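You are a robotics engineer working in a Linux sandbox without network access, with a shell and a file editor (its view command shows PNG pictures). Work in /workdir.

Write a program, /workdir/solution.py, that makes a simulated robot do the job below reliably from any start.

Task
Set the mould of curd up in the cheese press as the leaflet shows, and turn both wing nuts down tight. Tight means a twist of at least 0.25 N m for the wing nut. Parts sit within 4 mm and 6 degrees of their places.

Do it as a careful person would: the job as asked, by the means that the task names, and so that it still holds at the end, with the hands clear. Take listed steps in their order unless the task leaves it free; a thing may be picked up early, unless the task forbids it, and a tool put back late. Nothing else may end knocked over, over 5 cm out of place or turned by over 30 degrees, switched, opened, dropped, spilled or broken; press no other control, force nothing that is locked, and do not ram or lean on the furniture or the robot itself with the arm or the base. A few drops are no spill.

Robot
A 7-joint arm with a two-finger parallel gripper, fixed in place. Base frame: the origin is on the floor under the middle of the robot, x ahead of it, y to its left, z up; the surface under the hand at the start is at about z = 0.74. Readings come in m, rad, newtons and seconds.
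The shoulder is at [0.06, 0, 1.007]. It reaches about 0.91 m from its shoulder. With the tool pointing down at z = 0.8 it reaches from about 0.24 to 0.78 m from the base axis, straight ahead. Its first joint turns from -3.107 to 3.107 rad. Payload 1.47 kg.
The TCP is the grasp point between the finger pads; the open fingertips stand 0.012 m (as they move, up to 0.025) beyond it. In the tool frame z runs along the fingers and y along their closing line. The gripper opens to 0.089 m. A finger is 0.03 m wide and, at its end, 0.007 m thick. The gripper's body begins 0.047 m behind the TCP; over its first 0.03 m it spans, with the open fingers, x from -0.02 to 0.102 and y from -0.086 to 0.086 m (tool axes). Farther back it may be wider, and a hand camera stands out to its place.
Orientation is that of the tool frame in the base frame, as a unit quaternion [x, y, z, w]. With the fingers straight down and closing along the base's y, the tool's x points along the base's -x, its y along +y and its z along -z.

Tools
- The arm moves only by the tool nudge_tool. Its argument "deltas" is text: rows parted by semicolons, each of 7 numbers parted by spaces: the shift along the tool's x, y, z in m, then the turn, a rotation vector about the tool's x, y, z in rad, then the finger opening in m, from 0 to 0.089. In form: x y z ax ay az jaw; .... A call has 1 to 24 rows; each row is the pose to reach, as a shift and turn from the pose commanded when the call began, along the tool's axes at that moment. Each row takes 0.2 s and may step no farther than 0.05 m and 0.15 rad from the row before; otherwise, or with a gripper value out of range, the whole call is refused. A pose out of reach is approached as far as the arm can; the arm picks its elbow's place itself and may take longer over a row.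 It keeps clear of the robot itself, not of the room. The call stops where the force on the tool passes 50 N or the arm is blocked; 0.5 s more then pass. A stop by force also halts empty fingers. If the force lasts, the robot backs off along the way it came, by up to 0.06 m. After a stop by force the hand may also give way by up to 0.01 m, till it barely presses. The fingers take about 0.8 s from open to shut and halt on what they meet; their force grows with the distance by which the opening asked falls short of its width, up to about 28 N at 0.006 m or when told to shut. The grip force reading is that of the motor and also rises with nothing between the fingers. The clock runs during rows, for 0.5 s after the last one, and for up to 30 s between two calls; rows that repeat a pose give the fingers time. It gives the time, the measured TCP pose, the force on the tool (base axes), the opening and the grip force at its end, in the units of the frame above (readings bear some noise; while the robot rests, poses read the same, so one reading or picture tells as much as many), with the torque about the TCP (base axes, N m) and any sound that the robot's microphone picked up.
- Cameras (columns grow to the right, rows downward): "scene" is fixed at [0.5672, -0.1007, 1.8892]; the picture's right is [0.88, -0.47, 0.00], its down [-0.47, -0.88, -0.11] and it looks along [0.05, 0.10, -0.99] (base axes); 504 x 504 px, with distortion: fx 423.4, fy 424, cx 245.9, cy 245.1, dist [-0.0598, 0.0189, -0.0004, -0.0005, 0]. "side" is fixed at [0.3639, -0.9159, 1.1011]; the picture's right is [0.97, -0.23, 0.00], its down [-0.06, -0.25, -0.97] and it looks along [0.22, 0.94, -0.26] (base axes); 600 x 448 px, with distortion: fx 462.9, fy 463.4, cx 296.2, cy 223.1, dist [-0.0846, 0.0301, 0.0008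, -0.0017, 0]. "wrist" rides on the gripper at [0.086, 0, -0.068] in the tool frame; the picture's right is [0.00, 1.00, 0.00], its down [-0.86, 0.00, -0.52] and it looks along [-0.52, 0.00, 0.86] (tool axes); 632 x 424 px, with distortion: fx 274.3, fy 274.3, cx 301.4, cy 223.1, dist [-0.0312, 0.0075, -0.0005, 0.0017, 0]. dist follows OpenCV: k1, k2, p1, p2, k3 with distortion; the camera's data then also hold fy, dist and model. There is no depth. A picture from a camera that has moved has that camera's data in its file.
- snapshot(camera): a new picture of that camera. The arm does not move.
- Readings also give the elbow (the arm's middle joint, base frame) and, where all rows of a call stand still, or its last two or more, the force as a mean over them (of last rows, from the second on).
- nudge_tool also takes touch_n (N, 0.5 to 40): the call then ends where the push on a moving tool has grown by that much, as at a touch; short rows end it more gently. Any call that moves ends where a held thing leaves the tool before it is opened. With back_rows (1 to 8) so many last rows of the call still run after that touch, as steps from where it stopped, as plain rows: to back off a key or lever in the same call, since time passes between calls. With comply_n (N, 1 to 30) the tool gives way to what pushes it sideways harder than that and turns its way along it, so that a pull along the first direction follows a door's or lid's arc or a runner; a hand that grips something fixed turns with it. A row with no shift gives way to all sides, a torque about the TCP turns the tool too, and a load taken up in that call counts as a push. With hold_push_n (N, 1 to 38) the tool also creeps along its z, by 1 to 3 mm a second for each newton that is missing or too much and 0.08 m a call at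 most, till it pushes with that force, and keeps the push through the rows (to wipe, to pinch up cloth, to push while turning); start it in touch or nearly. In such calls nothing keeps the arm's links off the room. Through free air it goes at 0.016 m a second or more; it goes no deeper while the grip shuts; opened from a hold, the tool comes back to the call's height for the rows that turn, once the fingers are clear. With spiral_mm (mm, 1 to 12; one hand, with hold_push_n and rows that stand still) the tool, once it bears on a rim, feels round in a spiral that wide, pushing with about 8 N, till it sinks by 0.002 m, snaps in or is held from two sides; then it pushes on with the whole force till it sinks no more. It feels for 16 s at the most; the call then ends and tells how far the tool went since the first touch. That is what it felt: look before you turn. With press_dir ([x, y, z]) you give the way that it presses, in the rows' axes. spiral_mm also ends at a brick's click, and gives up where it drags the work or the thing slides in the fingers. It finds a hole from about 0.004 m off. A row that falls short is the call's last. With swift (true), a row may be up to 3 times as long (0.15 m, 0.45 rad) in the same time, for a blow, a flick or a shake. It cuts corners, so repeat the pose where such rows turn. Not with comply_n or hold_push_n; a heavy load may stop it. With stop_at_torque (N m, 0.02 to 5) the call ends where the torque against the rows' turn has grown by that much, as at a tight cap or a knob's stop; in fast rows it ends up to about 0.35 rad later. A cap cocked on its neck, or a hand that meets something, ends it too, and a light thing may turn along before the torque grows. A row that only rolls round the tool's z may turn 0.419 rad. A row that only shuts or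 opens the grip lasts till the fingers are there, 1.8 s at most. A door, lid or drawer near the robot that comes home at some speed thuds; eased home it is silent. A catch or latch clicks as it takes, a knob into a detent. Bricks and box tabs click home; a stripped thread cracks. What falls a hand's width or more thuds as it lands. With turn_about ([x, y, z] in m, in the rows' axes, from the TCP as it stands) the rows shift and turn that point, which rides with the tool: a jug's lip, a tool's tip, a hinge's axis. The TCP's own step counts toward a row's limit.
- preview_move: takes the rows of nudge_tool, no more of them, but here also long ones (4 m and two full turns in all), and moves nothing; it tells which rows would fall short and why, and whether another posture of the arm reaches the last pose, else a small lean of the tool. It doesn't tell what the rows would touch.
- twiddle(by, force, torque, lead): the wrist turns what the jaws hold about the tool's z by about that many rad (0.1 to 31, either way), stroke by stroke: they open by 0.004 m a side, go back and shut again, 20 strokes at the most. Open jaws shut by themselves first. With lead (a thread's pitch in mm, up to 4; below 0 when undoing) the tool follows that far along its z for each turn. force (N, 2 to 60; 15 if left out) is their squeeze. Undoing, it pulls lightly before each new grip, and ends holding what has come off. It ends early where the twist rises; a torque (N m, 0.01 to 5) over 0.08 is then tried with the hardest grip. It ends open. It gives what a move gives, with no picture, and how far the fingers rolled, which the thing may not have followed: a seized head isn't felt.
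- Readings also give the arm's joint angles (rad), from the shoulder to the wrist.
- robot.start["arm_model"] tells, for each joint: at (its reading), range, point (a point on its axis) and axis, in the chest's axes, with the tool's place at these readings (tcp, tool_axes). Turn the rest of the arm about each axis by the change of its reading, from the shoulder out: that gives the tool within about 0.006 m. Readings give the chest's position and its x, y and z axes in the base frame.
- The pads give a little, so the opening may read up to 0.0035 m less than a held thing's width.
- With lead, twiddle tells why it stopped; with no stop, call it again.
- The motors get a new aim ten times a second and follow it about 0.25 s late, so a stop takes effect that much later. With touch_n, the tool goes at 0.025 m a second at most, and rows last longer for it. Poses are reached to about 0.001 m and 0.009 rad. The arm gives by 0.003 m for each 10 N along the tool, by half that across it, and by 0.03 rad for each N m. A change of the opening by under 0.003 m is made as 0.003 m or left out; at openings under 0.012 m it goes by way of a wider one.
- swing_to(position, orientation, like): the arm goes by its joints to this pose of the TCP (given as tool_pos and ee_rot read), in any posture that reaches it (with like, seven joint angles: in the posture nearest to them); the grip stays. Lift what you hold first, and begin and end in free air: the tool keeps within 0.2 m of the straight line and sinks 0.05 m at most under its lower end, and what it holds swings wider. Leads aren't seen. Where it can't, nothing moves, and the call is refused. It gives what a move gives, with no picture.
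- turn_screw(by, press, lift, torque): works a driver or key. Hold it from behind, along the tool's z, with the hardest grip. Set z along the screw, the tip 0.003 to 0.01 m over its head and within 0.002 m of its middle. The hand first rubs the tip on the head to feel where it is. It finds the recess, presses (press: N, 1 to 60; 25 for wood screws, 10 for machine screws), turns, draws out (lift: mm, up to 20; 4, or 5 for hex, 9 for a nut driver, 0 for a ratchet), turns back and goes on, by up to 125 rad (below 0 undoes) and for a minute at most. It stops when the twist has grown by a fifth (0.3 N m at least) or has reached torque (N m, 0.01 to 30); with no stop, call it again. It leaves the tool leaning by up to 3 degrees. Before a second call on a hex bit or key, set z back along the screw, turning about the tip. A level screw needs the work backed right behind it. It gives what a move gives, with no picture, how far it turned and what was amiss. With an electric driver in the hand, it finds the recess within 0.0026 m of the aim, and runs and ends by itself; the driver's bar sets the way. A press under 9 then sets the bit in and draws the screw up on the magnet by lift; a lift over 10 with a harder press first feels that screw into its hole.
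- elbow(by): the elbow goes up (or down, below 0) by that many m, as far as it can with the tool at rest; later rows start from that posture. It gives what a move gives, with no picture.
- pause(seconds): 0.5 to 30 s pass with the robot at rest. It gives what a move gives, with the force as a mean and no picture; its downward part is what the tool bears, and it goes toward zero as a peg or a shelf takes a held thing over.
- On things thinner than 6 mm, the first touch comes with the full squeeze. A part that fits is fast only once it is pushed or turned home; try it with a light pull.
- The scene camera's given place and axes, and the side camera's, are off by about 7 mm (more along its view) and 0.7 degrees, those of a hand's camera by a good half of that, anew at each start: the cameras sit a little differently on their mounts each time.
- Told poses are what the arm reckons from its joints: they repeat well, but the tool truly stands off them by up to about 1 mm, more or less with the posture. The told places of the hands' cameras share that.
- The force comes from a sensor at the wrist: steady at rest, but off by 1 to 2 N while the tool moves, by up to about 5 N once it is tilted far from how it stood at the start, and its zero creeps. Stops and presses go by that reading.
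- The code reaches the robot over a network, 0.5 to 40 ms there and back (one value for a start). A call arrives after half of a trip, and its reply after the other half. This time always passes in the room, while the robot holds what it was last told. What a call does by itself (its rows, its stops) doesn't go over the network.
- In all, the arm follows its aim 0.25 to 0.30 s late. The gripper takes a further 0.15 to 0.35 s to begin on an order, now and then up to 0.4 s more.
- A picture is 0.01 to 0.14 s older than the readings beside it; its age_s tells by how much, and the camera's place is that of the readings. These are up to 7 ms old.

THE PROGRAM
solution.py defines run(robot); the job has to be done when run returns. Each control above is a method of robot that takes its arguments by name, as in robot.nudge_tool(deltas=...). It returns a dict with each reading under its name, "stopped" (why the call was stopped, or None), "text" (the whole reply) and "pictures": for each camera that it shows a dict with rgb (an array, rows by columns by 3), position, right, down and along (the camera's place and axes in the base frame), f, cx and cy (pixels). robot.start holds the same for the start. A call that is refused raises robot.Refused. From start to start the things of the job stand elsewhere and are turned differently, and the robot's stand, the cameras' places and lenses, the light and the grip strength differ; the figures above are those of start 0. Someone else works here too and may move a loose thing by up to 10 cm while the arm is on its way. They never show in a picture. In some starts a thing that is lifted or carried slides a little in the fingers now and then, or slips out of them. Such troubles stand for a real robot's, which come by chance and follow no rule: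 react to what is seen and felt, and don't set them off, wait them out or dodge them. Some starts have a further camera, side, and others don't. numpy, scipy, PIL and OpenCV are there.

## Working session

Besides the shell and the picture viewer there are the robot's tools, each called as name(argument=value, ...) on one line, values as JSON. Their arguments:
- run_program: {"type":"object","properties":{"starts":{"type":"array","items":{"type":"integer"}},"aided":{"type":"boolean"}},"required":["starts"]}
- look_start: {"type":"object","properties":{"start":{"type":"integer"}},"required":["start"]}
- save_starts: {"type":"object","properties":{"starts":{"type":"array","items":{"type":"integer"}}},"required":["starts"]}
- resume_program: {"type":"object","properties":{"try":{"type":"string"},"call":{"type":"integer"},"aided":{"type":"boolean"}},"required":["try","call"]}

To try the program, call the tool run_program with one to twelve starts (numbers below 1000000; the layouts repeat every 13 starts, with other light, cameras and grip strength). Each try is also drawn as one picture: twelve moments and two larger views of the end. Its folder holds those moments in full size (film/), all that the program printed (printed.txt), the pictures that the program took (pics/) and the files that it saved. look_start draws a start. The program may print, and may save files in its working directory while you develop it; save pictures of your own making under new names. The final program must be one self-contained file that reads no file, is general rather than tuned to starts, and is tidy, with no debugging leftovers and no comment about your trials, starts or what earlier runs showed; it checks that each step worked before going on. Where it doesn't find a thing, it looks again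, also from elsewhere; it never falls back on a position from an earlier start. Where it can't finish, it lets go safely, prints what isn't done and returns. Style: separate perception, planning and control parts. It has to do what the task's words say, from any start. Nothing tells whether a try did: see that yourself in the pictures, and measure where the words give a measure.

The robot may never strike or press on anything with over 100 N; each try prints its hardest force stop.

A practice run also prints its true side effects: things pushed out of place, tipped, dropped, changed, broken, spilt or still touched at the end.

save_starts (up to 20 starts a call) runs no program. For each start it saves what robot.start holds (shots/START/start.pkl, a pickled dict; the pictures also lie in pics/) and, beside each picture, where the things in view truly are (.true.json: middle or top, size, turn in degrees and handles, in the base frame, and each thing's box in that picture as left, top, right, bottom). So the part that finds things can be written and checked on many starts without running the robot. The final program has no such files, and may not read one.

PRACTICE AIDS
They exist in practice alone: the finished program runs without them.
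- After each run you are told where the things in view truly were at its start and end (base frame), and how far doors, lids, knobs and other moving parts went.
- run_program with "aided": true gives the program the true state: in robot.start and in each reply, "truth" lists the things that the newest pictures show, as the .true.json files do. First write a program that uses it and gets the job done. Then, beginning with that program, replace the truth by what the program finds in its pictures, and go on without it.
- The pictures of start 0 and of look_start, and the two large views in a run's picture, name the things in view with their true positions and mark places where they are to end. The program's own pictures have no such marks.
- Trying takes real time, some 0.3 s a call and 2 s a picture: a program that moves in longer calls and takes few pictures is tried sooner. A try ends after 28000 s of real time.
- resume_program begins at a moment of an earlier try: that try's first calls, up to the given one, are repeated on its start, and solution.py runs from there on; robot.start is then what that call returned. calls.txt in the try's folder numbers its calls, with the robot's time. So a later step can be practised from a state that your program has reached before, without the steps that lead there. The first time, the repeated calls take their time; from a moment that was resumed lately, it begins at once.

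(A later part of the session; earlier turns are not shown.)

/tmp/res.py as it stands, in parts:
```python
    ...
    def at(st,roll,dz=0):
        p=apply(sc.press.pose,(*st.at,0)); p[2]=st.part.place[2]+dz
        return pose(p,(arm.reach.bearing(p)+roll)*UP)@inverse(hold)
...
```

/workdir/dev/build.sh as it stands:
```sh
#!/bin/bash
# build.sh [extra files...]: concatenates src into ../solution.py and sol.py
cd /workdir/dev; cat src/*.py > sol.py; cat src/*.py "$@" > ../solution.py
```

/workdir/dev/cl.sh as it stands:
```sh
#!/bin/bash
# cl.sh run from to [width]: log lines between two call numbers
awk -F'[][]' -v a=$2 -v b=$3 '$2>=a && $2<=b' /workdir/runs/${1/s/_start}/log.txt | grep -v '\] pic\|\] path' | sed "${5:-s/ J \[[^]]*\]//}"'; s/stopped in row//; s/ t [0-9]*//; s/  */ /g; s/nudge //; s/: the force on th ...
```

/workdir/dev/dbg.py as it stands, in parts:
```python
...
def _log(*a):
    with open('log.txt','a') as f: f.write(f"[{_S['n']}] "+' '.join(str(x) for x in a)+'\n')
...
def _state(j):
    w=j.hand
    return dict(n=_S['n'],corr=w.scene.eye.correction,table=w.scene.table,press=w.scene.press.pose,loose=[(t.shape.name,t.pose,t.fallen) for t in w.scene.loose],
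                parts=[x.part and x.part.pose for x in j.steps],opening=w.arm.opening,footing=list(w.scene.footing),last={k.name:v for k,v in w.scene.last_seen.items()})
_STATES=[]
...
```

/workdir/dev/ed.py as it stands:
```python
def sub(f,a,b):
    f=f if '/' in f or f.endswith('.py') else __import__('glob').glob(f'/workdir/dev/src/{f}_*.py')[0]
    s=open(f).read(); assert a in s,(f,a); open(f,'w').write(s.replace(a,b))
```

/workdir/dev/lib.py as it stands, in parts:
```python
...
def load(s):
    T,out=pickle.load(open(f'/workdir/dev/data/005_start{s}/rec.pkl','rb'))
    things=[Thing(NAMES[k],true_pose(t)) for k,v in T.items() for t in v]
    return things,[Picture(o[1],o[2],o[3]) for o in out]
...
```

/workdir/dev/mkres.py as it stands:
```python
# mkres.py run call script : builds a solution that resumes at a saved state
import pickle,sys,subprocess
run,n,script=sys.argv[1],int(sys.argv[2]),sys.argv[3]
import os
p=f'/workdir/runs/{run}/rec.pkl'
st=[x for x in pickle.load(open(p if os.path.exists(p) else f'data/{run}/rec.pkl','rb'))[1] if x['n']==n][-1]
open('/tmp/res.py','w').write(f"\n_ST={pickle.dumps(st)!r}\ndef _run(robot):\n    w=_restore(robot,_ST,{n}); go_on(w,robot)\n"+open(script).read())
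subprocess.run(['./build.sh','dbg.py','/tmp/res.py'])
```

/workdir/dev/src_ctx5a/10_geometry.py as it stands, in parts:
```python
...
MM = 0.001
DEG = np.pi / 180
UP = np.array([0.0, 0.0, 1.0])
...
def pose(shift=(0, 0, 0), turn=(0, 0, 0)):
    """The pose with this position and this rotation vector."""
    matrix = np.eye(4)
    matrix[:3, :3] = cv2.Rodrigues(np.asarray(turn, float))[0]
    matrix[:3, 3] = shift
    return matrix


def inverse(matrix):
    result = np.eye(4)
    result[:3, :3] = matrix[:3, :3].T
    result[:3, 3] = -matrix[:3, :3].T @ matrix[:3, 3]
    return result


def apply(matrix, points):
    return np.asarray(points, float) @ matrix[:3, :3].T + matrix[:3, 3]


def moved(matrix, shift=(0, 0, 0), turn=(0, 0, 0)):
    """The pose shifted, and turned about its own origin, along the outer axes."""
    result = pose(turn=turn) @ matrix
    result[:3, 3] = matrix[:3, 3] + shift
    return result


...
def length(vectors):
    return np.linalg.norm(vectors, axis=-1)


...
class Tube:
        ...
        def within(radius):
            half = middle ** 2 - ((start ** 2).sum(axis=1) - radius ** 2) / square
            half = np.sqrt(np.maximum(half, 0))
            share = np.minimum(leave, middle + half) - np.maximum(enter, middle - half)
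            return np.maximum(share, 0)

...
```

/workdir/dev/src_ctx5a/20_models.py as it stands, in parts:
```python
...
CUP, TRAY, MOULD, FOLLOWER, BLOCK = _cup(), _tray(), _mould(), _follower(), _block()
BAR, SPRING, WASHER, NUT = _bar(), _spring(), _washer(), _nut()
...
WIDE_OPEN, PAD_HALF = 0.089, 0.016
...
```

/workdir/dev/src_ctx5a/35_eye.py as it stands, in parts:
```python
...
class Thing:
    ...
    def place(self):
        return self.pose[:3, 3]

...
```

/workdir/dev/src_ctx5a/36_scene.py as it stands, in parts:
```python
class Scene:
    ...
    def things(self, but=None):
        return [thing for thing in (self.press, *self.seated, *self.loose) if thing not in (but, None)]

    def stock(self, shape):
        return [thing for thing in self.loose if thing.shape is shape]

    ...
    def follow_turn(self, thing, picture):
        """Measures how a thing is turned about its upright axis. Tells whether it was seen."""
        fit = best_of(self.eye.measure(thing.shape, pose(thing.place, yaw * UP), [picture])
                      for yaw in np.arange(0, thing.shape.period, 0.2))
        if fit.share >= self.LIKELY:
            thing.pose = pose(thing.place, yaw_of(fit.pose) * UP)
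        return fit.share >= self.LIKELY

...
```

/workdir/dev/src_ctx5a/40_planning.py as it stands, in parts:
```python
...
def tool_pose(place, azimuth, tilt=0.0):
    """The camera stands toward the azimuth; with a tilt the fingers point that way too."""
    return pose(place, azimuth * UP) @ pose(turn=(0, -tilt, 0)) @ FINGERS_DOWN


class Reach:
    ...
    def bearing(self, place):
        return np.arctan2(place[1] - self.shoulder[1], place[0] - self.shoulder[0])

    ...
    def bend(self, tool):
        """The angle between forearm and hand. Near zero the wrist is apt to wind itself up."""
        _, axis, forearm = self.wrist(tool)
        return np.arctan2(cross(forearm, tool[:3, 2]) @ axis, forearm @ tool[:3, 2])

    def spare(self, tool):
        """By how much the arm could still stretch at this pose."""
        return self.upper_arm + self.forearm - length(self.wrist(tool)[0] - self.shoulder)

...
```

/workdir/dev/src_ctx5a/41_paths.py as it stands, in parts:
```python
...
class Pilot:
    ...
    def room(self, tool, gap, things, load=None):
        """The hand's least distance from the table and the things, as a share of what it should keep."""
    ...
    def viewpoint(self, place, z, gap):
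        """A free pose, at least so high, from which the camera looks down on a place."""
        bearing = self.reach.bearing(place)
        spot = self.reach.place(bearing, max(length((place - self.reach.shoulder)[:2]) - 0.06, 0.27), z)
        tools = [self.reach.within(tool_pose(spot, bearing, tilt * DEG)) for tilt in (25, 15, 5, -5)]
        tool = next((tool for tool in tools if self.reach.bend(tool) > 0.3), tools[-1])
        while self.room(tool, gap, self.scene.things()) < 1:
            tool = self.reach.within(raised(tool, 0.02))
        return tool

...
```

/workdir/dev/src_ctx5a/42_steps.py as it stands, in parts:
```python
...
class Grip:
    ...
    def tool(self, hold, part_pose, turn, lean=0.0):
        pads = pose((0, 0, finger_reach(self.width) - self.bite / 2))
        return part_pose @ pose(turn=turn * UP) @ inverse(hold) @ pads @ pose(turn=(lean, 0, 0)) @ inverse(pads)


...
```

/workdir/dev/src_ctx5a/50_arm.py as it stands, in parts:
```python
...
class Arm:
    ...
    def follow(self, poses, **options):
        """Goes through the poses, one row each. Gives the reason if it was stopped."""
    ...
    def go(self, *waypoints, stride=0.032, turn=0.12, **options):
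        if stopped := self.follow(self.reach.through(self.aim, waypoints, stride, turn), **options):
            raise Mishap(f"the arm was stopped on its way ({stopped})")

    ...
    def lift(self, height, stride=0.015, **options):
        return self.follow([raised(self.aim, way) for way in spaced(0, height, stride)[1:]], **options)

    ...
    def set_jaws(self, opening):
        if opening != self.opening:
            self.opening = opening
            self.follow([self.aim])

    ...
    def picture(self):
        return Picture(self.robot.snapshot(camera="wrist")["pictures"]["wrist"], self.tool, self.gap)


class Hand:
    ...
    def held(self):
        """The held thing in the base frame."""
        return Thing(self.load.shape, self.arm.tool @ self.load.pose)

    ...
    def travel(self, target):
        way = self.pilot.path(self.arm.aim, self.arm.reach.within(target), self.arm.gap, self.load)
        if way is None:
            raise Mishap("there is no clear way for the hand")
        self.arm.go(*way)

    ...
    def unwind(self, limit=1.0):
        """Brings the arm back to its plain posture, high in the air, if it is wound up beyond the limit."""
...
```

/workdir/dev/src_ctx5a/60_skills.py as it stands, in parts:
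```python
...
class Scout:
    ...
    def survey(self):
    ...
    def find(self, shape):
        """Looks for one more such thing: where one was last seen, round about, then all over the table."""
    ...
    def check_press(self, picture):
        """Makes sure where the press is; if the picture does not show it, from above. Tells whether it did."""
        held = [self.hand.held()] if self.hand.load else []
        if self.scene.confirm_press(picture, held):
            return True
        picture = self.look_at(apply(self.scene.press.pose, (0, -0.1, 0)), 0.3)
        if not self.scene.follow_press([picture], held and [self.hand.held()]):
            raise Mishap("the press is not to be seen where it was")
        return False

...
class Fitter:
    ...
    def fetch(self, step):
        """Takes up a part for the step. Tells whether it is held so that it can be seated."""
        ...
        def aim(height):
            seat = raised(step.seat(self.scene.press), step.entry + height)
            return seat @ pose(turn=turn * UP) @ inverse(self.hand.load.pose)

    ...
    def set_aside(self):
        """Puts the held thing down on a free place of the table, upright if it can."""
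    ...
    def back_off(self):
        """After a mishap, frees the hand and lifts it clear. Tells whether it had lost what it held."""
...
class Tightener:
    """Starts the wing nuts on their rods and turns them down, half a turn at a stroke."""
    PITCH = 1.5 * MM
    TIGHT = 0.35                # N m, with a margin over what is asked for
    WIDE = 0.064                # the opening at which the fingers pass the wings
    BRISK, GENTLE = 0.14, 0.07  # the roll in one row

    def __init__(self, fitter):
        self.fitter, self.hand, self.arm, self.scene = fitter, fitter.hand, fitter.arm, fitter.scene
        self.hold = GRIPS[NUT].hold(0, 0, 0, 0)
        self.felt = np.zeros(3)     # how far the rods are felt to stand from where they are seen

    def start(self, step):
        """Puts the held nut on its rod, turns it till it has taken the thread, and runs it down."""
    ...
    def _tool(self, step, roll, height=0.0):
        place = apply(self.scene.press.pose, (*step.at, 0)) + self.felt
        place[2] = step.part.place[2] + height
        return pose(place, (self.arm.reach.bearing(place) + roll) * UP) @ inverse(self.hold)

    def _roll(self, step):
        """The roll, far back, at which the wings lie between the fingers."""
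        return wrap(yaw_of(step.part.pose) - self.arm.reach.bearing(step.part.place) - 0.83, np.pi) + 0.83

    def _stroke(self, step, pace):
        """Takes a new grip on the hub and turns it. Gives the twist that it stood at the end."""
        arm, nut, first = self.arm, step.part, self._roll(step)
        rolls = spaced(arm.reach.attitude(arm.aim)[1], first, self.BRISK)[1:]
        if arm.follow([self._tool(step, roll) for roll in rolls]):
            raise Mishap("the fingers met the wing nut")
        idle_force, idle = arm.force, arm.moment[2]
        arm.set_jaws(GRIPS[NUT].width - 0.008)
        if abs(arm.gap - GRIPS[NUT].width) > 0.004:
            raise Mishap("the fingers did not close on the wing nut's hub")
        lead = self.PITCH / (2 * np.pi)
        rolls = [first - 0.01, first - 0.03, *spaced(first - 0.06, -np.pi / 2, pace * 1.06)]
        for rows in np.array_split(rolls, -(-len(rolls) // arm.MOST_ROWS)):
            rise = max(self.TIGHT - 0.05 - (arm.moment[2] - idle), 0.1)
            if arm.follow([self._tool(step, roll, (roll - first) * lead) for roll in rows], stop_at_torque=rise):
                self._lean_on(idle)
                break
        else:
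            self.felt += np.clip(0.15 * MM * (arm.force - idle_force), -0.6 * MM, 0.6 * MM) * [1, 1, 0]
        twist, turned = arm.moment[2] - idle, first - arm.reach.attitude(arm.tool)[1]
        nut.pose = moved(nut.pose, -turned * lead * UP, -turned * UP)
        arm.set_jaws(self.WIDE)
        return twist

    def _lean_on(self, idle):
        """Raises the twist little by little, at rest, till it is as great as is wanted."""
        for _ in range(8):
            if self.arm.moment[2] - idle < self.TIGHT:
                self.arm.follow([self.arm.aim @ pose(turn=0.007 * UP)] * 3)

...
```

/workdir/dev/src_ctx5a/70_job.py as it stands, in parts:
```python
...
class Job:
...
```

```bash
cd /workdir/dev; ls /workdir/runs | tail -5; python3 - <<'E'
import pickle,numpy as np
P,S=pickle.load(open('/workdir/runs/014_start9/rec.pkl','rb'))
for p in P[::8]+P[-3:]:
    pr=[t for t in p['things'] if t[0]=='press']
    if pr: R=pr[0][1][:3,:3]; print(p['n'],np.abs(R.T@R-np.eye(3)).max())
E
grep -n '=====' /workdir/runs/014_start11/log.txt | tail -5; ./cl.sh 014s4 168 182; echo; ./cl.sh 014s11 372 381
```

```text
013_start8
014_start0
014_start11
014_start4
014_start9
27 1.775551262816348e-17
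62 1.9984014443252818e-15
95 5.1514348342607263e-14
137 4.1671111006280626e-12
177 3.750311172723286e-11
223 3.037742724032455e-09
258 8.201906021021443e-08
293 2.2145171381104944e-06
463 0.00017939278219425425
621 0.30172038751845864
671 1.9452385990176757
707 103.95675863104796
755 103.95675863104796
803 103.95675863104796
821 103.95675863104796
827 103.95675863104796
833 103.95675863104796
538:[343] ===== washer 470
574:[367] ===== wing nut 500
595:[381] ===== wing nut 512
686:[448] ===== wing nut 856
767:[512] ===== tighten 1140
[168] 6 touch=15 -> [ 527.9 -287.1 794.5] F [-0.2 0.6 -0.4] M [-12. -2. 0.] gap 34.0 
[169] 24 -> [ 606.8 -210.5 916.3] F [ 0.2 0.6 -0.6] M [-9. 2. 0.] gap 34.0 
[170] 16 -> [ 668.2 -0.9 1040.1] F [ 0.2 0.6 -0.5] M [-8. 2. 0.] gap 34.0 
[171] in_hand press bar [0. 0. 0.] [0. 0. 0.] 0.16 0.29 0.26 0.16 0.30 err[ 0.1 -0.3 7. ] yaw 0.5 TILT 6
[171] confirm_press 0.94 0.94 d [-0.2 -0.1 0. ] -0.08 err[ 0.1 -0.1 -0.5] yaw -0.3
[172] 5 touch=6 -> [ 668.7 -0.4 1018. ] F [-0.1 0.8 -0.2] M [-11. -2. 0.] gap 34.0 
[173] 1 -> [ 668.7 -0.5 1017.7] F [-0.3 0.8 -0.3] M [-11. -4. -1.] gap 34.0 
[174] 1 -> [ 668.8 -0.4 1017.5] F [ 0. 0.6 -0.2] M [-8. 0. -1.] gap 34.0 
[175] 1 -> [ 668.7 -0.6 1016.5] F [-0.1 0.4 -0.4] M [-8. -2. 0.] gap 34.0 
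[176] 24 touch=4 -> [ 668.6 -0.3 1000.2] F [ 0. 0.7 -0.2] M [-1. -4. -2.] gap 34.0 STOP 12 touch
[177] 24 touch=4 -> [668.6 -0.2 998.5] F [0.9 1. 0. ] M [-24. 3. -2.] gap 34.0 STOP 6 touch
[178] 24 touch=4 -> [668.6 -0.2 998.5] F [0.3 0.9 0.7] M [-22. 0. -1.] gap 34.0 STOP 5 touch
[179] 24 touch=4 -> [668.6 -0.2 998.4] F [0.4 1. 1.1] M [-24. 1. -1.] gap 34.0 STOP 5 touch
[179] MISHAP the press bar did not go down to its seat
[180] 8 touch=20 -> [ 668.3 -0.7 1035.9] F [ 0.3 0.6 -0.8] M [-8. 3. -1.] gap 34.0 
[180] ASIDE ('tilt 0 roll -0.5 bend 0.8 spare 103', array([648.3, 201.7, 767.1]), 0) 0.2s
[181] 23 -> [648.1 201.9 797.5] F [-0.1 0.7 -0.6] M [-12. -3. -1.] gap 34.0 
[182] 20 touch=3 -> [648.1 201.9 770.6] F [0.2 0.2 1.3] M [ 2. 23. -1.] gap 34.0 STOP 14 touch

[372] 1 -> [ 666.9 -361.6 811.8] F [ 0.8 -0.7 0.6] M [11. 14. 1.] gap 36.6 
[373] 1 -> [ 666.1 -362.6 811.5] F [ 0.6 -0.6 0.7] M [ 9. 11. 2.] gap 36.6 
[374] 1 -> [ 666.5 -362.3 812.7] F [ 0.6 -1.2 0.4] M [16. 11. 2.] gap 36.6 
[375] 12 touch=6 -> [ 666.7 -362. 775.5] F [ 0.5 -0.8 0.8] M [12. 10. 2.] gap 36.6 
[376] confirm wing nut 0.66 0.67 d [0.2 0. 0. ] err[-0.3 0.9 -1.3] yaw 0.7
[377] 1 -> [ 666.8 -362. 775.7] F [ 0.6 -0.8 0.8] M [13. 10. 2.] gap 20.7 
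[378] confirm wing nut 0.70 0.68 d [ 0.2 -0.1 0. ] err[-0.4 0.7 -1.3] yaw 0.7
[379] 6 touch=15 -> [ 666.6 -362.1 804. ] F [ 0.6 -1. 0.7] M [14. 10. 1.] gap 10.0 STOP 6: the held thing left the tool; the 
[379] MISHAP the wing nut did not come up
[380] 1 -> [ 666.5 -362.2 804.1] F [ 0.5 -1. 0.8] M [15. 10. 2.] gap 21.5 
[381] 4 touch=20 -> [ 666.4 -362.4 824.5] F [ 0.7 -0.9 0.6] M [14. 13. 2.] gap 21.5 
[381] ===== wing nut 512
[381] FIND wing nut [ 666.5 -362.4 788. ]
```

```bash
cd /workdir/dev; ./cl.sh 014s11 420 447 110 | grep -v "gap 6[34]"; echo; ./cl.sh 014s11 512 600 100 | grep -v "gap 6[34]" | sed 's/-> \[[^]]*\]//'
```

```text
[421] 1 -> [ 702.5 35.3 1012.1] F [ 0.7 -0.8 0.8] M [14. 10. 2.] gap 20.4 
[422] 24 stop_=0.3 -> [ 702.5 35.6 1011.3] F [ 0.7 -0.4 1. ] M [12. 11. 2.] gap 20.4 
[423] stroke -0.082 twist 0.0 z 995.6 [0.6 0.4 0. ]
[425] 1 -> [ 702.4 35.5 1011.4] F [ 0.9 -0.7 0.8] M [11. 12. 2.] gap 20.4 
[426] 24 stop_=0.31 -> [ 702.5 35.5 1010.7] F [ 0.4 -0.9 0.7] M [20. 9. 2.] gap 20.4 
[427] stroke -0.082 twist -0.01 z 994.9 [0.6 0.3 0. ]
[429] 1 -> [ 702.5 35.4 1010.8] F [ 0.5 -0.9 1.1] M [13. 8. 2.] gap 20.4 
[430] 24 stop_=0.29 -> [ 702.4 35.5 1010. ] F [ 1. -0.7 0.9] M [11. 11. 3.] gap 20.4 
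[431] stroke -0.082 twist 0.02 z 994.1 [0.7 0.4 0. ]
[433] 1 -> [ 702.4 35.7 1010. ] F [ 0.5 -0.7 0.9] M [11. 9. 1.] gap 20.4 
[434] 24 stop_=0.31 -> [ 702.5 35.1 1009. ] F [ 0.6 -0.9 0.9] M [ 9. 14. 7.] gap 20.4 
[435] stroke -0.082 twist 0.05 z 993.4 [0.7 0.4 0. ]
[437] 1 -> [ 702.5 35.1 1008.7] F [ 0.4 -0.9 0.5] M [15. 9. 2.] gap 20.4 
[438] 24 stop_=0.3 -> [ 702.5 35.6 1008.3] F [ 0.9 -1.1 1.1] M [15. 10. 3.] gap 20.4 
[439] stroke -0.082 twist 0.01 z 992.6 [0.8 0.4 0. ]
[441] 1 -> [ 702.5 35.2 1008.8] F [ 0.7 -0.9 0.5] M [15. 14. 2.] gap 20.4 
[442] 24 stop_=0.31 -> [ 702.3 35.9 1007.9] F [ 1.2 -1. 0.8] M [13. 11. -1.] gap 20.4 
[443] stroke -0.082 twist -0.04 z 991.9 [0.9 0.4 0. ]
[445] 1 -> [ 702.4 35.5 1007.4] F [ 0.8 -1. 0.5] M [15. 15. 3.] gap 20.4 
[446] 24 stop_=0.29 -> [ 702.5 35.4 1006.5] F [ 0.5 -1.2 0.3] M [14. 13. 4.] gap 20.4 
[447] stroke -0.082 twist 0.02 z 991.1 [0.9 0.3 0. ]

[512] ===== tighten 1140
[515] confirm_press 0.69 0.70 d [-0.1 0.3 0. ] -0.01 err[-0.9 1.3 -1.3] yaw -0.3
[515] turn True 15 0.75 err[-0.3 0.7 -1.9] yaw 0.8
[519] 1  F [ 0.7 -1. 0.5] M [20. 8. 3.] gap 20.7 
[520] 24 stop_=0.29  F [ 3.6 -1.2 0.2] M [29. 3. 8.] gap 20.7 
[521] 24 stop_=0.24  F [ 1.4 -3.5 0.5] M [14. 4. 11.] gap 20.7 
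[522] stroke -0.082 twist 0.09 z 990.3 [ 1.1 -0.6 0. ]
[524] 1  F [ 0.9 -1.2 0.3] M [19. 10. 2.] gap 20.7 
[525] 23 stop_=0.3  F [ 0.6 -1.1 0.4] M [17. 13. 26.] gap 20.4 
[526] 22 stop_=0.1  F [ 0.4 -0.5 0.3] M [15. 7. 3.] gap 20.7 STOP 14 tq
[527] 3  F [ 0.4 -0.7 0.3] M [15. 7. 2.] gap 20.7 
[528] 3  F [ 0.4 -0.9 0.3] M [15. 7. 19.] gap 20.7 
[529] 3  F [ 0.4 -0.9 0.3] M [17. 9. 18.] gap 20.7 
[530] 3  F [ 0.2 -0.9 0.3] M [15. 7. 19.] gap 20.7 
[531] 3  F [ 0.3 -0.9 0.3] M [14. 7. 19.] gap 20.7 
[532] 3  F [ 0.4 -0.9 0.3] M [13. 5. 19.] gap 20.7 
[533] 3  F [ 0.7 -0.9 0.2] M [15. 6. 20.] gap 20.7 
[534] 3  F [ 0.5 -1.1 0.3] M [16. 10. 19.] gap 20.7 
[535] stroke -0.082 twist 0.17 z 989.7 [ 1.1 -0.6 0. ]
[538] confirm_press 0.81 0.83 d [-0.1 0.1 0. ] 0.01 err[-1. 1.4 -1.3] yaw -0.2
[538] turn True -1 0.75 err[-0.4 1. -2.1] yaw 0.8
[542] 1  F [-4.2 0.2 1. ] M [16. 7. 2.] gap 20.7 
[543] 23 stop_=0.29  F [-3.1 -0.1 1.5] M [20. 19. 21.] gap 20.4 
[544] 22 stop_=0.1  F [ 0.1 -1.9 0.5] M [17. 9. -2.] gap 20.7 STOP 19 tq
[545] 3  F [-0.2 -1.5 0.5] M [11. -1. 16.] gap 20.7 
[546] 3  F [-0.2 -1.3 0.5] M [13. -4. 17.] gap 20.7 
[547] 3  F [-0.5 -1.1 0.8] M [12. -1. 18.] gap 20.7 
[548] 3  F [-0.7 -1.1 1.1] M [19. 12. 19.] gap 20.7 
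[549] 3  F [-0.1 -1.3 0.7] M [21. 15. 19.] gap 20.7 
[550] 3  F [ 1.2 -1.6 0.6] M [19. 13. 18.] gap 20.7 
[551] 3  F [-1.1 -1. 1.3] M [17. 8. 19.] gap 20.7 
[552] 3  F [-0.5 -1.3 0.9] M [15. -3. 19.] gap 20.7 
[553] stroke 0.082 twist 0.18 z 990.3 [ 1.1 -0.6 0. ]
[555] 1  F [-4.3 0.3 0.9] M [14. 10. 2.] gap 20.7 
[556] 17 stop_=0.31  F [-0.4 -0.5 0.2] M [16. 6. -3.] gap 20.7 STOP 7 tq
[557] 3  F [ 0.2 -0.8 0.2] M [10. -3. 18.] gap 20.7 
[558] 3  F [-0.2 -0.9 0.4] M [10. -1. 18.] gap 20.7 
[559] 3  F [ 1. -1.1 0.2] M [12. 0. 20.] gap 20.7 
[560] 3  F [ 1.3 -1.2 0.3] M [16. 10. 20.] gap 20.7 
[561] 3  F [-0.9 -0.8 0.9] M [14. 8. 19.] gap 20.7 
[562] 3  F [ 1.2 -1.2 0.3] M [19. 13. 20.] gap 20.7 
[563] 3  F [ 0.8 -1.1 0.2] M [10. 0. 20.] gap 20.7 
[564] 3  F [ 0.7 -1.2 0.2] M [19. 15. 19.] gap 20.7 
[565] stroke 0.082 twist 0.16 z 990.2 [ 1.1 -0.6 0. ]
[568] confirm_press 0.89 0.88 d [-0.1 0.1 0. ] -0.02 err[-1.1 1.5 -1.3] yaw -0.3
[568] turn True 25 0.76 err[-0.5 0.8 -1.3] yaw -0.2
[572] 1  F [ 1. -1. 0.3] M [20. 13. 2.] gap 20.7 
[573] 17 stop_=0.3  F [ 0.3 -1.3 0.5] M [18. 8. -6.] gap 20.7 STOP 9 tq
[574] 3  F [-0.6 -1.5 1. ] M [19. 6. 6.] gap 20.7 
[575] 3  F [-0.7 -1.7 0.9] M [25. -3. 20.] gap 20.7 
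[576] 3  F [ 1.9 -1.4 0.5] M [12. 11. 23.] gap 20.7 
[577] 3  F [ 0.1 -1.7 0.6] M [20. 7. 40.] gap 20.7 
[578] stroke -0.082 twist 0.38 z 989.6 [ 1.1 -0.6 0. ]
[581] confirm_press 0.76 0.78 d [-0. -0.1 0. ] 0.01 err[-1.1 1.4 -1.3] yaw -0.2
[581] turn True 24 0.68 err[-0.5 1. -1.8] yaw -0.7
[585] 1  F [-2.7 -1. 0.8] M [16. 10. -2.] gap 20.7 
[586] 18 stop_=0.36  F [-1. -2.1 0.8] M [23. 12. -4.] gap 20.7 STOP 14 tq
[587] 3  F [ 0.9 -2. 0.5] M [17. 2. 20.] gap 20.7 
[588] 3  F [-1.1 -1.4 1.3] M [20. 13. 20.] gap 20.7 
[589] 3  F [ 0.2 -1.5 0.5] M [20. 6. 22.] gap 20.7 
[590] 3  F [ 0.1 -1.4 0.5] M [21. 5. 19.] gap 20.7 
[591] 3  F [ 0.2 -1.4 0.5] M [21. 6. 18.] gap 20.7 
[592] 3  F [ 0.3 -1.4 0.5] M [18. 3. 20.] gap 20.7 
[593] 3  F [ 0.4 -1.6 0.6] M [26. 4. 18.] gap 20.7 
[594] 3  F [ 0. -1.4 0.6] M [20. 7. 23.] gap 20.7 
[595] stroke 0.082 twist 0.19 z 990.0 [ 1.1 -0.6 0. ]
[597] 1  F [-2.1 0.5 0.8] M [20. 3. 0.] gap 20.7 
[598] 21 stop_=0.32  F [0. 0.2 0.5] M [21. 7. -3.] gap 20.7 STOP 4 tq
[599] 3  F [-0.1 -0.2 0.6] M [11. -1. 4.] gap 20.7 
[600] 3  F [ 0.8 -1.1 0.4] M [23. 17. 19.] gap 20.7 
```

```bash
cd /workdir/dev; python3 - <<'E'
from ed import sub
sub('10','''def inverse(matrix):
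    result = np.eye(4)
    result[:3, :3] = matrix[:3, :3].T
    result[:3, 3] = -matrix[:3, :3].T @ matrix[:3, 3]
    return result


''','''inverse = np.linalg.inv


''')
E
python3 -m timeit -s "import numpy as np; m=np.eye(4)" "np.linalg.inv(m)"
cat > t1.py <<'E'
def go_on(job,robot):
    T=job.tightener; arm=T.arm; steps=[s for s in job.steps if s.shape is NUT]
    lead=T.PITCH/(2*np.pi)
    def ty():
        t=min([t for t in _S['truth'] if t['name']=='wing nut'],key=lambda t:length(arm.tool[:3,3]-t['centre']))
        return t['yaw'],t['centre'][2],[x['yaw'] for x in _S['truth'] if 'base' in x['name']]
    for step,top in ((steps[0],0.42),(steps[1],0.42),(steps[0],0.42)):
        T.hand.travel(T._tool(step,T._roll(step),0.035)); arm.set_jaws(T.WIDE)
        for k in range(4):
            T.scene.follow_turn(step.part,arm.picture())
            arm.go(T._tool(step,T._roll(step),0.03)); arm.go(T._tool(step,T._roll(step)),stride=5*MM,touch_n=6)
            first=T._roll(step); arm.follow([arm.aim]*3); idle=arm.moment[2]
            arm.set_jaws(0.013); roll=first; i=0; done=False
            while roll>-2.0 and not done:
                rs=[roll-0.07,roll-0.14,roll-0.21,roll-0.21,roll-0.21]; roll=rs[-1]
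                st=arm.follow([T._tool(step,r,(r-first)*lead) for r in rs],stop_at_torque=0.5)
                tw=arm.moment[2]-idle; done=tw>top or bool(st); i+=1
                if i%2==0 or done: arm.picture()
                _log('EXP',step.at[0],f'{(first-roll)/DEG:.0f} tw {tw:.2f}',ty() if i%2==0 or done else '',st or '')
            step.part.pose=moved(step.part.pose,(roll-first)*lead*UP,(roll-first)*UP)
            if done:
                robot.pause(seconds=3); arm.follow([arm.aim]*3); _log('EXP after pause',arm.moment[2]-idle)
            arm.set_jaws(T.WIDE); arm.lift(0.035)
            if done: break
E
python3 mkres.py 014_start11 512 t1.py; ls /workdir/runs/014_start11; sed -n '510,514p' /workdir/runs/014_start11/calls.txt | cut -c1-150
```

```text
100000 loops, best of 5: 3.23 usec per loop
calls.txt
film
film.png
log.txt
pics
printed.txt
rec.pkl
solution.py
510 920.5 s nudge_tool
511 922.4 s nudge_tool
512 923.3 s nudge_tool
513 929.1 s nudge_tool
514 930.8 s nudge_tool
```

resume_program(try="014_start11", call=512, aided=true)

```text
start 11: the program ran to its end; ended at 1097 s after 127 calls; force stops 0; side effects: none; picture: runs/015_start11/film.png
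truly, at the start (base frame, m): cheese press base middle [0.644, -0.03, 0.864], turned -112.0 degrees; whey cup middle [0.492, 0.111, 0.757], turned -73.0 degrees; whey tray middle [0.728, 0.178, 0.749], turned -87.0 degrees; cheese mould middle [0.736, 0.314, 0.776], turned -111.0 degrees; mould follower middle [0.559, 0.257, 0.758], turned -96.0 degrees; pusher block middle [0.528, 0.354, 0.764], turned -103.0 degrees; press bar middle [0.452, -0.282, 0.748], turned -80.0 degrees; press spring middle [0.653, -0.224, 0.768], turned -86.0 degrees; thrust washer middle [0.612, -0.252, 0.752], turned -86.0 degrees; press bar middle [0.54, -0.269, 0.748], turned -98.0 degrees; press spring middle [0.657, -0.279, 0.768], turned -86.0 degrees; thrust washer middle [0.617, -0.312, 0.752], turned -86.0 degrees; wing nut middle [0.667, -0.363, 0.761], turned -86.0 degrees; wing nut middle [0.625, -0.401, 0.761], turned -86.0 degrees
truly, at the end (base frame, m): cheese press base middle [0.643, -0.03, 0.864], turned -112.0 degrees; whey cup middle [0.59, -0.008, 0.772], turned -110.0 degrees; whey tray middle [0.659, -0.037, 0.801], turned -112.0 degrees; cheese mould middle [0.672, -0.042, 0.832], turned -178.0 degrees; mould follower middle [0.671, -0.041, 0.855], turned -133.0 degrees; pusher block middle [0.671, -0.041, 0.873], turned -104.0 degrees; press bar middle [0.67, -0.041, 0.961], turned 68.0 degrees; press spring middle [0.702, 0.036, 0.933], turned -73.0 degrees; thrust washer middle [0.702, 0.035, 0.973], turned -37.0 degrees; press bar middle [0.671, -0.041, 0.905], turned 68.0 degrees; press spring middle [0.639, -0.117, 0.934], turned -81.0 degrees; thrust washer middle [0.639, -0.116, 0.973], turned -63.0 degrees; wing nut middle [0.702, 0.035, 0.99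], turned -28.0 degrees; wing nut middle [0.64, -0.117, 0.991], turned 77.0 degrees
```

```bash
cd /workdir/dev; grep EXP /workdir/runs/015_start11/log.txt | sed 's/stopped in row//; s/: the torque.*/ tq/; s/EXP //; s/\[[0-9]*\] //' | paste -sd'|' | fold -w 200; grep -m1 -A1 'STOP.*torque' /workdir/runs/015_start11/log.txt | cut -c1-200
```

```text
-0.082 12 tw 0.05  |-0.082 24 tw 0.04 (-97.0, 0.992, [-112.0]) |-0.082 36 tw 0.04  |-0.082 48 tw 0.05 (-120.0, 0.992, [-112.0]) |-0.082 60 tw 0.03  |-0.082 72 tw 0.03 (-144.0, 0.991, [-112.0]) |-0.082
 84 tw 0.04  |-0.082 96 tw 0.04 (-168.0, 0.991, [-112.0]) |-0.082 108 tw 0.04  |-0.082 120 tw 0.04 (168.0, 0.991, [-112.0]) |-0.082 132 tw 0.05  |-0.082 144 tw 0.05 (145.0, 0.991, [-112.0]) |-0.082 15
6 tw 0.06  |-0.082 168 tw 0.07 (121.0, 0.991, [-112.0]) |-0.082 180 tw 0.08  |-0.082 193 tw 0.08 (99.0, 0.991, [-112.0]) |-0.082 205 tw 0.09  |-0.082 217 tw 0.10 (86.0, 0.991, [-112.0]) |-0.082 229 tw
 0.11  |-0.082 12 tw 0.12  |-0.082 24 tw 0.07 (65.0, 0.991, [-112.0]) |-0.082 36 tw 0.13  |-0.082 48 tw 0.15 (44.0, 0.991, [-112.0]) |-0.082 60 tw 0.15  |-0.082 72 tw 0.17 (21.0, 0.991, [-112.0]) |-0.
082 84 tw 0.17  |-0.082 96 tw 0.21 (-1.0, 0.991, [-112.0]) |-0.082 108 tw 0.22  |-0.082 120 tw 0.21 (-18.0, 0.99, [-112.0]) |-0.082 132 tw 0.65 (-28.0, 0.99, [-112.0]) |after pause 0.61|0.082 12 tw 0.
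10  |0.082 24 tw 0.09 (-123.0, 0.992, [-112.0]) |0.082 36 tw 0.10  |0.082 48 tw 0.13 (-135.0, 0.992, [-112.0]) |0.082 60 tw 0.14  |0.082 72 tw 0.15 (-158.0, 0.991, [-112.0]) |0.082 84 tw 0.14  |0.082 
96 tw 0.16 (179.0, 0.991, [-112.0]) |0.082 108 tw 0.18  |0.082 120 tw 0.16 (156.0, 0.991, [-112.0]) |0.082 132 tw 0.19  |0.082 144 tw 0.18 (132.0, 0.991, [-112.0]) |0.082 156 tw 0.21  |0.082 168 tw 0.
22 (116.0, 0.991, [-112.0]) |0.082 180 tw 0.26  |0.082 193 tw 0.28 (93.0, 0.991, [-112.0]) |0.082 205 tw 0.24  |0.082 12 tw 0.03  |0.082 24 tw 0.15 (81.0, 0.991, [-112.0]) |0.082 36 tw 0.21 (77.0, 0.9
91, [-112.0])  4 tq|after pause 0.35000000000000003|-0.082 12 tw 0.01  |-0.082 24 tw 0.09 (-28.0, 0.99, [-112.0]) |-0.082 36 tw 0.10 (-28.0, 0.99, [-112.0])  3 tq|after pause 0.22
[619]     nudge 5 stop_=0.5 -> [ 640.1 -116.3 1002. ] F [ 0.3 -0.8  0.3] M [16.  6. 25.] gap 21.1 t 1064 J [-0.3  0.4  0.1  1.4 -0.   1.3 -1. ] STOP stopped in row 4: the torque grew by the amount ask
[620] pic 28 
```

```bash
cd /workdir/dev
python3 - <<'E'
from ed import sub
sub('60','''    TIGHT = 0.35                # N m, with a margin over what is asked for
''','''    TIGHT = 0.35                # N m at rest, with a margin over what is asked for
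    STOP = 0.48                 # N m while turning; more than it takes to slip the hub in the pads
''')
sub('60','0.14, 0.07  #','0.14, 0.05  #')
sub('60','''            rise = max(self.TIGHT - 0.05 - (arm.moment[2] - idle), 0.1)
''','''            rise = max(self.STOP - (arm.moment[2] - idle), 0.1)
''')
sub('60','''        for _ in range(8):
            if self.arm.moment[2] - idle < self.TIGHT:''','''        for _ in range(6):
            if self.arm.moment[2] - idle < self.TIGHT:''')
sub('60','(0, -0.1, 0)), 0.3)','(0, -0.04, 0)), 0.33)')
sub('41','''        bearing = self.reach.bearing(place)
        spot = self.reach.place(bearing, max(length((place - self.reach.shoulder)[:2]) - 0.06, 0.27), z)
        tools = [self.reach.within(tool_pose(spot, bearing, tilt * DEG)) for tilt in (25, 15, 5, -5)]
        tool = next((tool for tool in tools if self.reach.bend(tool) > 0.3), tools[-1])
''','''        bearing, radius = self.reach.bearing(place), length((place - self.reach.shoulder)[:2])
        for tilt in np.array([25, 15, 5, -5]) * DEG:
            ahead = 0.06 - (z - place[2] + 0.04) * np.tan(25 * DEG - tilt)
            tool = self.reach.within(tool_pose(self.reach.place(bearing, max(radius - ahead, 0.27), z), bearing, tilt))
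            if self.reach.bend(tool) > 0.3:
                break
''')
E
cat f4.py drops.py d1.py lib.py
```

```text
from drops import *
ims=[]; prev={}
for tag,shape,spot,t,rs in drops():
    if t['centre'][2]<0.5 or tag[3:] in ('s3:15',): continue
    if len(sys.argv)>1 and not any(k in shape.name or k==tag[3:] for k in sys.argv[1:]): continue
    eye,pic,things,_=unpack(rs[0]); sc=Scene(eye,rs[0]['table']); sc.press=things[0]; sc.loose=things[1:]
    for old in prev.setdefault(tag.split(':')[0],[]):
        sc.loose=[old if x.shape.name==old.shape.name and length((x.middle-old.middle)[:2])<0.02 else x for x in sc.loose]
    pics=[unpack(r)[1] for r in rs[1:]]; c=np.array(t['centre'])
    t0=time.time(); S=sc.suspects(shape,pic,spot); t1=time.time()
    d=[round(length((p-c)[:2])*1e3) for p in S]; msg=''
    for p in [p for p in S if length((p-c)[:2])>0.03][:1]:
        th=sc.examine(shape,pics,p)
        if th: sc.loose.remove(th); msg=f' FALSE {(th.middle-c)*1e3}'
    th=sc.examine(shape,pics,c+0.005)
    mid=(shape.bounds.low+shape.bounds.high)/2
    print(tag[3:],shape.name[-6:],t['tilt'],d,f'{t1-t0:.0f}s',th and (th.fallen,round(np.arccos(th.pose[2,2])/DEG),((apply(th.pose,mid)-c)*1e3).round().astype(int).tolist(),float(round(eye.measure(th.shape,th.pose,pics,sc.things(th),reaches=(2,)).share,2))),f'{time.time()-t1:.0f}s',msg,flush=True)
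    if th: prev[tag.split(':')[0]].append(th)
from lib import *
import glob
def drops(prefixes=('013',)):
    out=[]
    for pre in prefixes:
      for run in sorted({x.split('/')[-1] for x in glob.glob(f'/workdir/runs/{pre}_*')+glob.glob(f'/workdir/dev/data/{pre}_*')}):
        R=rec(run)
        for i,r in enumerate(R):
            if 'drop' in r: out.append((f"{run.replace('_start','s')}:{i}",SH[r['drop'][0]],r['drop'][1],r['drop'][2],R[i:i+4]))
    return out
def crop(eye,pic,c,half=45,sc=2,im=None):
    if im is None: im=draw(eye,pic,[],sc)
    u=pic.project(apply(inverse(eye.camera(pic)),c))*sc
    return cv2.getRectSubPix(im,(2*half*sc,)*2,(float(u[0]),float(u[1])))
if __name__=='__main__':
    ims=[]
    for tag,shape,spot,t,rs in drops():
        if t['tilt'] in(0,180): continue
        eye,pic,_,_=unpack(rs[2]); im=crop(eye,pic,t['centre'],*( (45,2) if shape.radius<0.03 else (90,1)))
        cv2.putText(im,f"{tag[3:]} {t['tilt']} d{length(spot[:2]-t['centre'][:2])*100:.0f}",(2,12),0,0.45,(0,255,255),1); ims.append(im)
    sheet(ims,'/workdir/view/a.png',cols=8)

def _run(robot):
    job=Job(robot); hand,arm,scene,fit,scout=job.hand,job.hand.arm,job.hand.scene,job.fitter,job.scout
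    rng=np.random.default_rng(int(abs(robot.start['tool_pos'][1])*1e4)+int(robot.start['pictures']['wrist']['f']*100))
    scout.survey()
    plan=[(CUP,1),(BLOCK,1),(FOLLOWER,0),(BAR,0),(SPRING,2),(SPRING,2),(WASHER,2),(NUT,2),(NUT,2),(TRAY,0),(MOULD,0)]
    for shape,mode in plan:
      try:
        _S['step']=shape.name; _log('=====',shape.name)
        if abs(arm.joints[2])>0.8 or arm.joints[5]<0.15 or abs(arm.joints[4])>1.2:
            arm.go(hand.planner.within_reach(raised(arm.aim,1.1-arm.aim[2,3]))); arm.swing(hand.overview(arm.reach.bearing(arm.tool[:3,3])))
        th=min([t for t in scene.stock(shape) if not hasattr(t,'used')],key=lambda t:length(t.place[:2]))
        src=th.place.copy()
        fit.pick(th,pose(0.5*heading(arm.reach.bearing(src))+1.05*UP,yaw_of(th.pose)*UP),0.0)
        P=scene.press.pose; side=np.sign(apply(inverse(P),src)[0])
        if mode==0:
            edge=0.108+rng.uniform(0.004,0.012)
            spot=apply(P,(side*rng.uniform(0.06,0.1),-0.122-rng.uniform(0.005,0.015),0.05)) if shape is not TRAY else apply(P,(side*0.125,-0.1,0.08))
        else:
            f=rng.uniform(0.2,1); spot=f*apply(P,(side*0.16,-0.08,0))+(1-f)*src; spot[2]=scene.table+(rng.uniform(0.08,0.22) if mode==2 else 0.1)
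        held=hand.held(); tgt=moved(arm.aim,spot-held.place)
        hand.travel(tgt)
        if mode==1 or shape is NUT and rng.random()<0.7:
            t=arm.aim@pose(turn=(0,1.0 if mode==1 else 0.7,0))
            if hand.planner.room(t,arm.gap,scene.things())>0.9: arm.go(t)
        arm.set_jaws(WIDE_OPEN); hand.load=None
        scout.look_at(spot,0.18)
        known=[t.place[:2] for t in scene.stock(shape)]
        def mine(): return [t for t in _S['truth'] if _TN.get(t['name'],t['name'])==shape.name and all(length(np.array(t['centre'][:2])-k)>0.015 for k in known)]
        if not mine(): _log('not in view'); continue
        t=min(mine(),key=lambda t:length(np.array(t['centre'][:2])-spot[:2])); c=np.array(t['centre'])
        _log('DROPPED',len(_PICS)-1,spot*1e3,t); print(shape.name[-5:],t['tilt'],end='; ')
        b=arm.reach.bearing(c); first=len(_PICS)-1
        for r,s in ((0.02,0.07),(-0.07,0),(0.02,-0.07)): scout.look_at(c+r*heading(b)+s*heading(b+np.pi/2),0.1)
        _PICS[first]['drop']=(shape.name,spot,t)
        new=Thing(shape,pose((c[0],c[1],c[2]-shape.height/2+0.005),t['yaw']*DEG*UP)); new.used=1; scene.loose.append(new)
      except (Mishap,ValueError) as e:
        _log('skip',e); arm.set_jaws(WIDE_OPEN); hand.load=None; arm.lift(0.05)
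import pickle,sys,cv2,numpy as np,time
import sol
from sol import *
from sheet import sheet
np.set_printoptions(precision=2,suppress=True,linewidth=170)
STARTS=[0,1,3,4,5,6,7,8,10,11,12]
NAMES={'cheese press base':PRESS,'whey cup':CUP,'whey tray':TRAY,'cheese mould':MOULD,'mould follower':FOLLOWER,'pusher block':BLOCK,'press bar':BAR,'press spring':SPRING,'thrust washer':WASHER,'wing nut':NUT,'peg board':BOARD,'leaflet':LEAFLET}
def true_pose(t):
    s=NAMES[t['name']]; z=0.748 if s in (SPRING,WASHER,NUT) else 0.74
    P=pose([*t['centre'][:2],z],t['yaw']*DEG*UP)
    dy={PRESS:0.03,TRAY:0.013,LEAFLET:-0.095}.get(s,0)
    return P@pose([0,dy,0])
def load(s):
    T,out=pickle.load(open(f'/workdir/dev/data/005_start{s}/rec.pkl','rb'))
    things=[Thing(NAMES[k],true_pose(t)) for k,v in T.items() for t in v]
    return things,[Picture(o[1],o[2],o[3]) for o in out]
def draw(eye,pic,things,scale=2,im=None,col=(0,0,255)):
    if im is None: im=cv2.resize(np.uint8(np.clip(pic.rgb[...,::-1],0,255)),None,fx=scale,fy=scale,interpolation=cv2.INTER_CUBIC)
    back=inverse(eye.camera(pic))
    for t in things:
        tc=back@t.pose; e=t.shape.edges(inverse(tc)[:3,3]); e=e[~t.shape.hides(e[:,:3],inverse(tc)[:3,3])]
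        p=apply(tc,e[:,:3]); p=p[p[:,2]>0.02]
        for u in (pic.project(p)+0.5)*scale-0.5:
            if abs(u).max()<5000: cv2.circle(im,(int(round(u[0]*16)),int(round(u[1]*16))),12,col,-1,cv2.LINE_AA,4)
    return im
SH={s.name:s for s in NAMES.values()}
def rec(run):
    import os,shutil
    p=f'/workdir/dev/data/{run}/rec.pkl'
    if not os.path.exists(p):
        os.makedirs(os.path.dirname(p),exist_ok=True); shutil.copy(f'/workdir/runs/{run}/rec.pkl',p); shutil.copy(f'/workdir/runs/{run}/log.txt',os.path.dirname(p))
    return pickle.load(open(p,'rb'))[0]
def unpack(r):
    d=dict(r['data']); d['rgb']=cv2.imdecode(d['rgb'],1)
    pic=Picture(d,r['tool'],r['gap']); eye=Eye(); eye.correction=r['corr']
    things=[Thing(SH[x[0]],*x[1:]) for x in r["things"]]
    load=r['load'] and Thing(SH[r['load'][0]],r['tool']@r['load'][1])
    return eye,pic,things,load
```

```bash
cd /workdir/dev; cat > d2.py <<'E'

def _run(robot):
    job=Job(robot); hand,arm,scene,fit,scout=job.hand,job.hand.arm,job.hand.scene,job.fitter,job.scout
    rng=np.random.default_rng(int(abs(robot.start['tool_pos'][1])*1e4)+int(robot.start['pictures']['wrist']['f']*100))
    scout.survey()
    big=[CUP,BLOCK,FOLLOWER,BAR,TRAY,MOULD]; rng.shuffle(big)
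    def get(step,count):
        for k in range(8):
            try:
                while len(scene.stock(step.shape))<count: scout.find(step.shape)
                hand.unwind()
                if fit.fetch(step): return k
            except Mishap:
                try: fit.back_off()
                except Mishap: pass
        return None
    for shape in [SPRING,NUT,SPRING,NUT,WASHER,*big[:3]]:
      try:
        _S['step']=shape.name; _log('=====',shape.name); _STATES.append(_state(job))
        step=[s for s in job.steps if s.shape is shape][0]; count=sum(s.shape is shape for s in job.steps)
        if get(step,count) is None: _log('RESULT no first grip'); continue
        src=hand.held().place; P=scene.press.pose; side=np.sign(apply(inverse(P),src)[0])
        if shape in (FOLLOWER,BAR,TRAY,MOULD):
            spot=apply(P,(side*rng.uniform(0.06,0.1),-0.122-rng.uniform(0.005,0.015),0.05)) if shape is not TRAY else apply(P,(side*0.125,-0.1,0.08))
        else:
            f=rng.uniform(0.4,1); spot=f*apply(P,(side*0.16,-0.08,0))+(1-f)*src; spot[2]=scene.table+(0.075 if shape in(CUP,BLOCK) else rng.uniform(0.08,0.22))
        hand.travel(moved(arm.aim,spot-hand.held().place))
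        if shape in (CUP,BLOCK,NUT):
            t=arm.aim@pose(turn=(0,0.8,0))
            if hand.pilot.room(t,arm.gap,scene.things())>0.9 and arm.reach.spare(t)>0.005: arm.go(t)
        o=arm.opening; arm.set_jaws(min(WIDE_OPEN,arm.gap+0.02)); arm.set_jaws(o); fit.back_off()
        _log('DROPPED',shape.name,spot*1e3)
        k=get(step,count); _log('RESULT',shape.name,k); print(shape.name[-5:],k,end='; ')
        if k is not None: fit.set_aside(); scout.find(shape)
      except (Mishap,Failure) as e:
        _log('RESULT skip',e); print(shape.name[-5:],'X',end='; ')
        try: fit.back_off()
        except (Mishap,Failure): pass
E
./build.sh dbg.py d2.py
```

```text
(no output)
```

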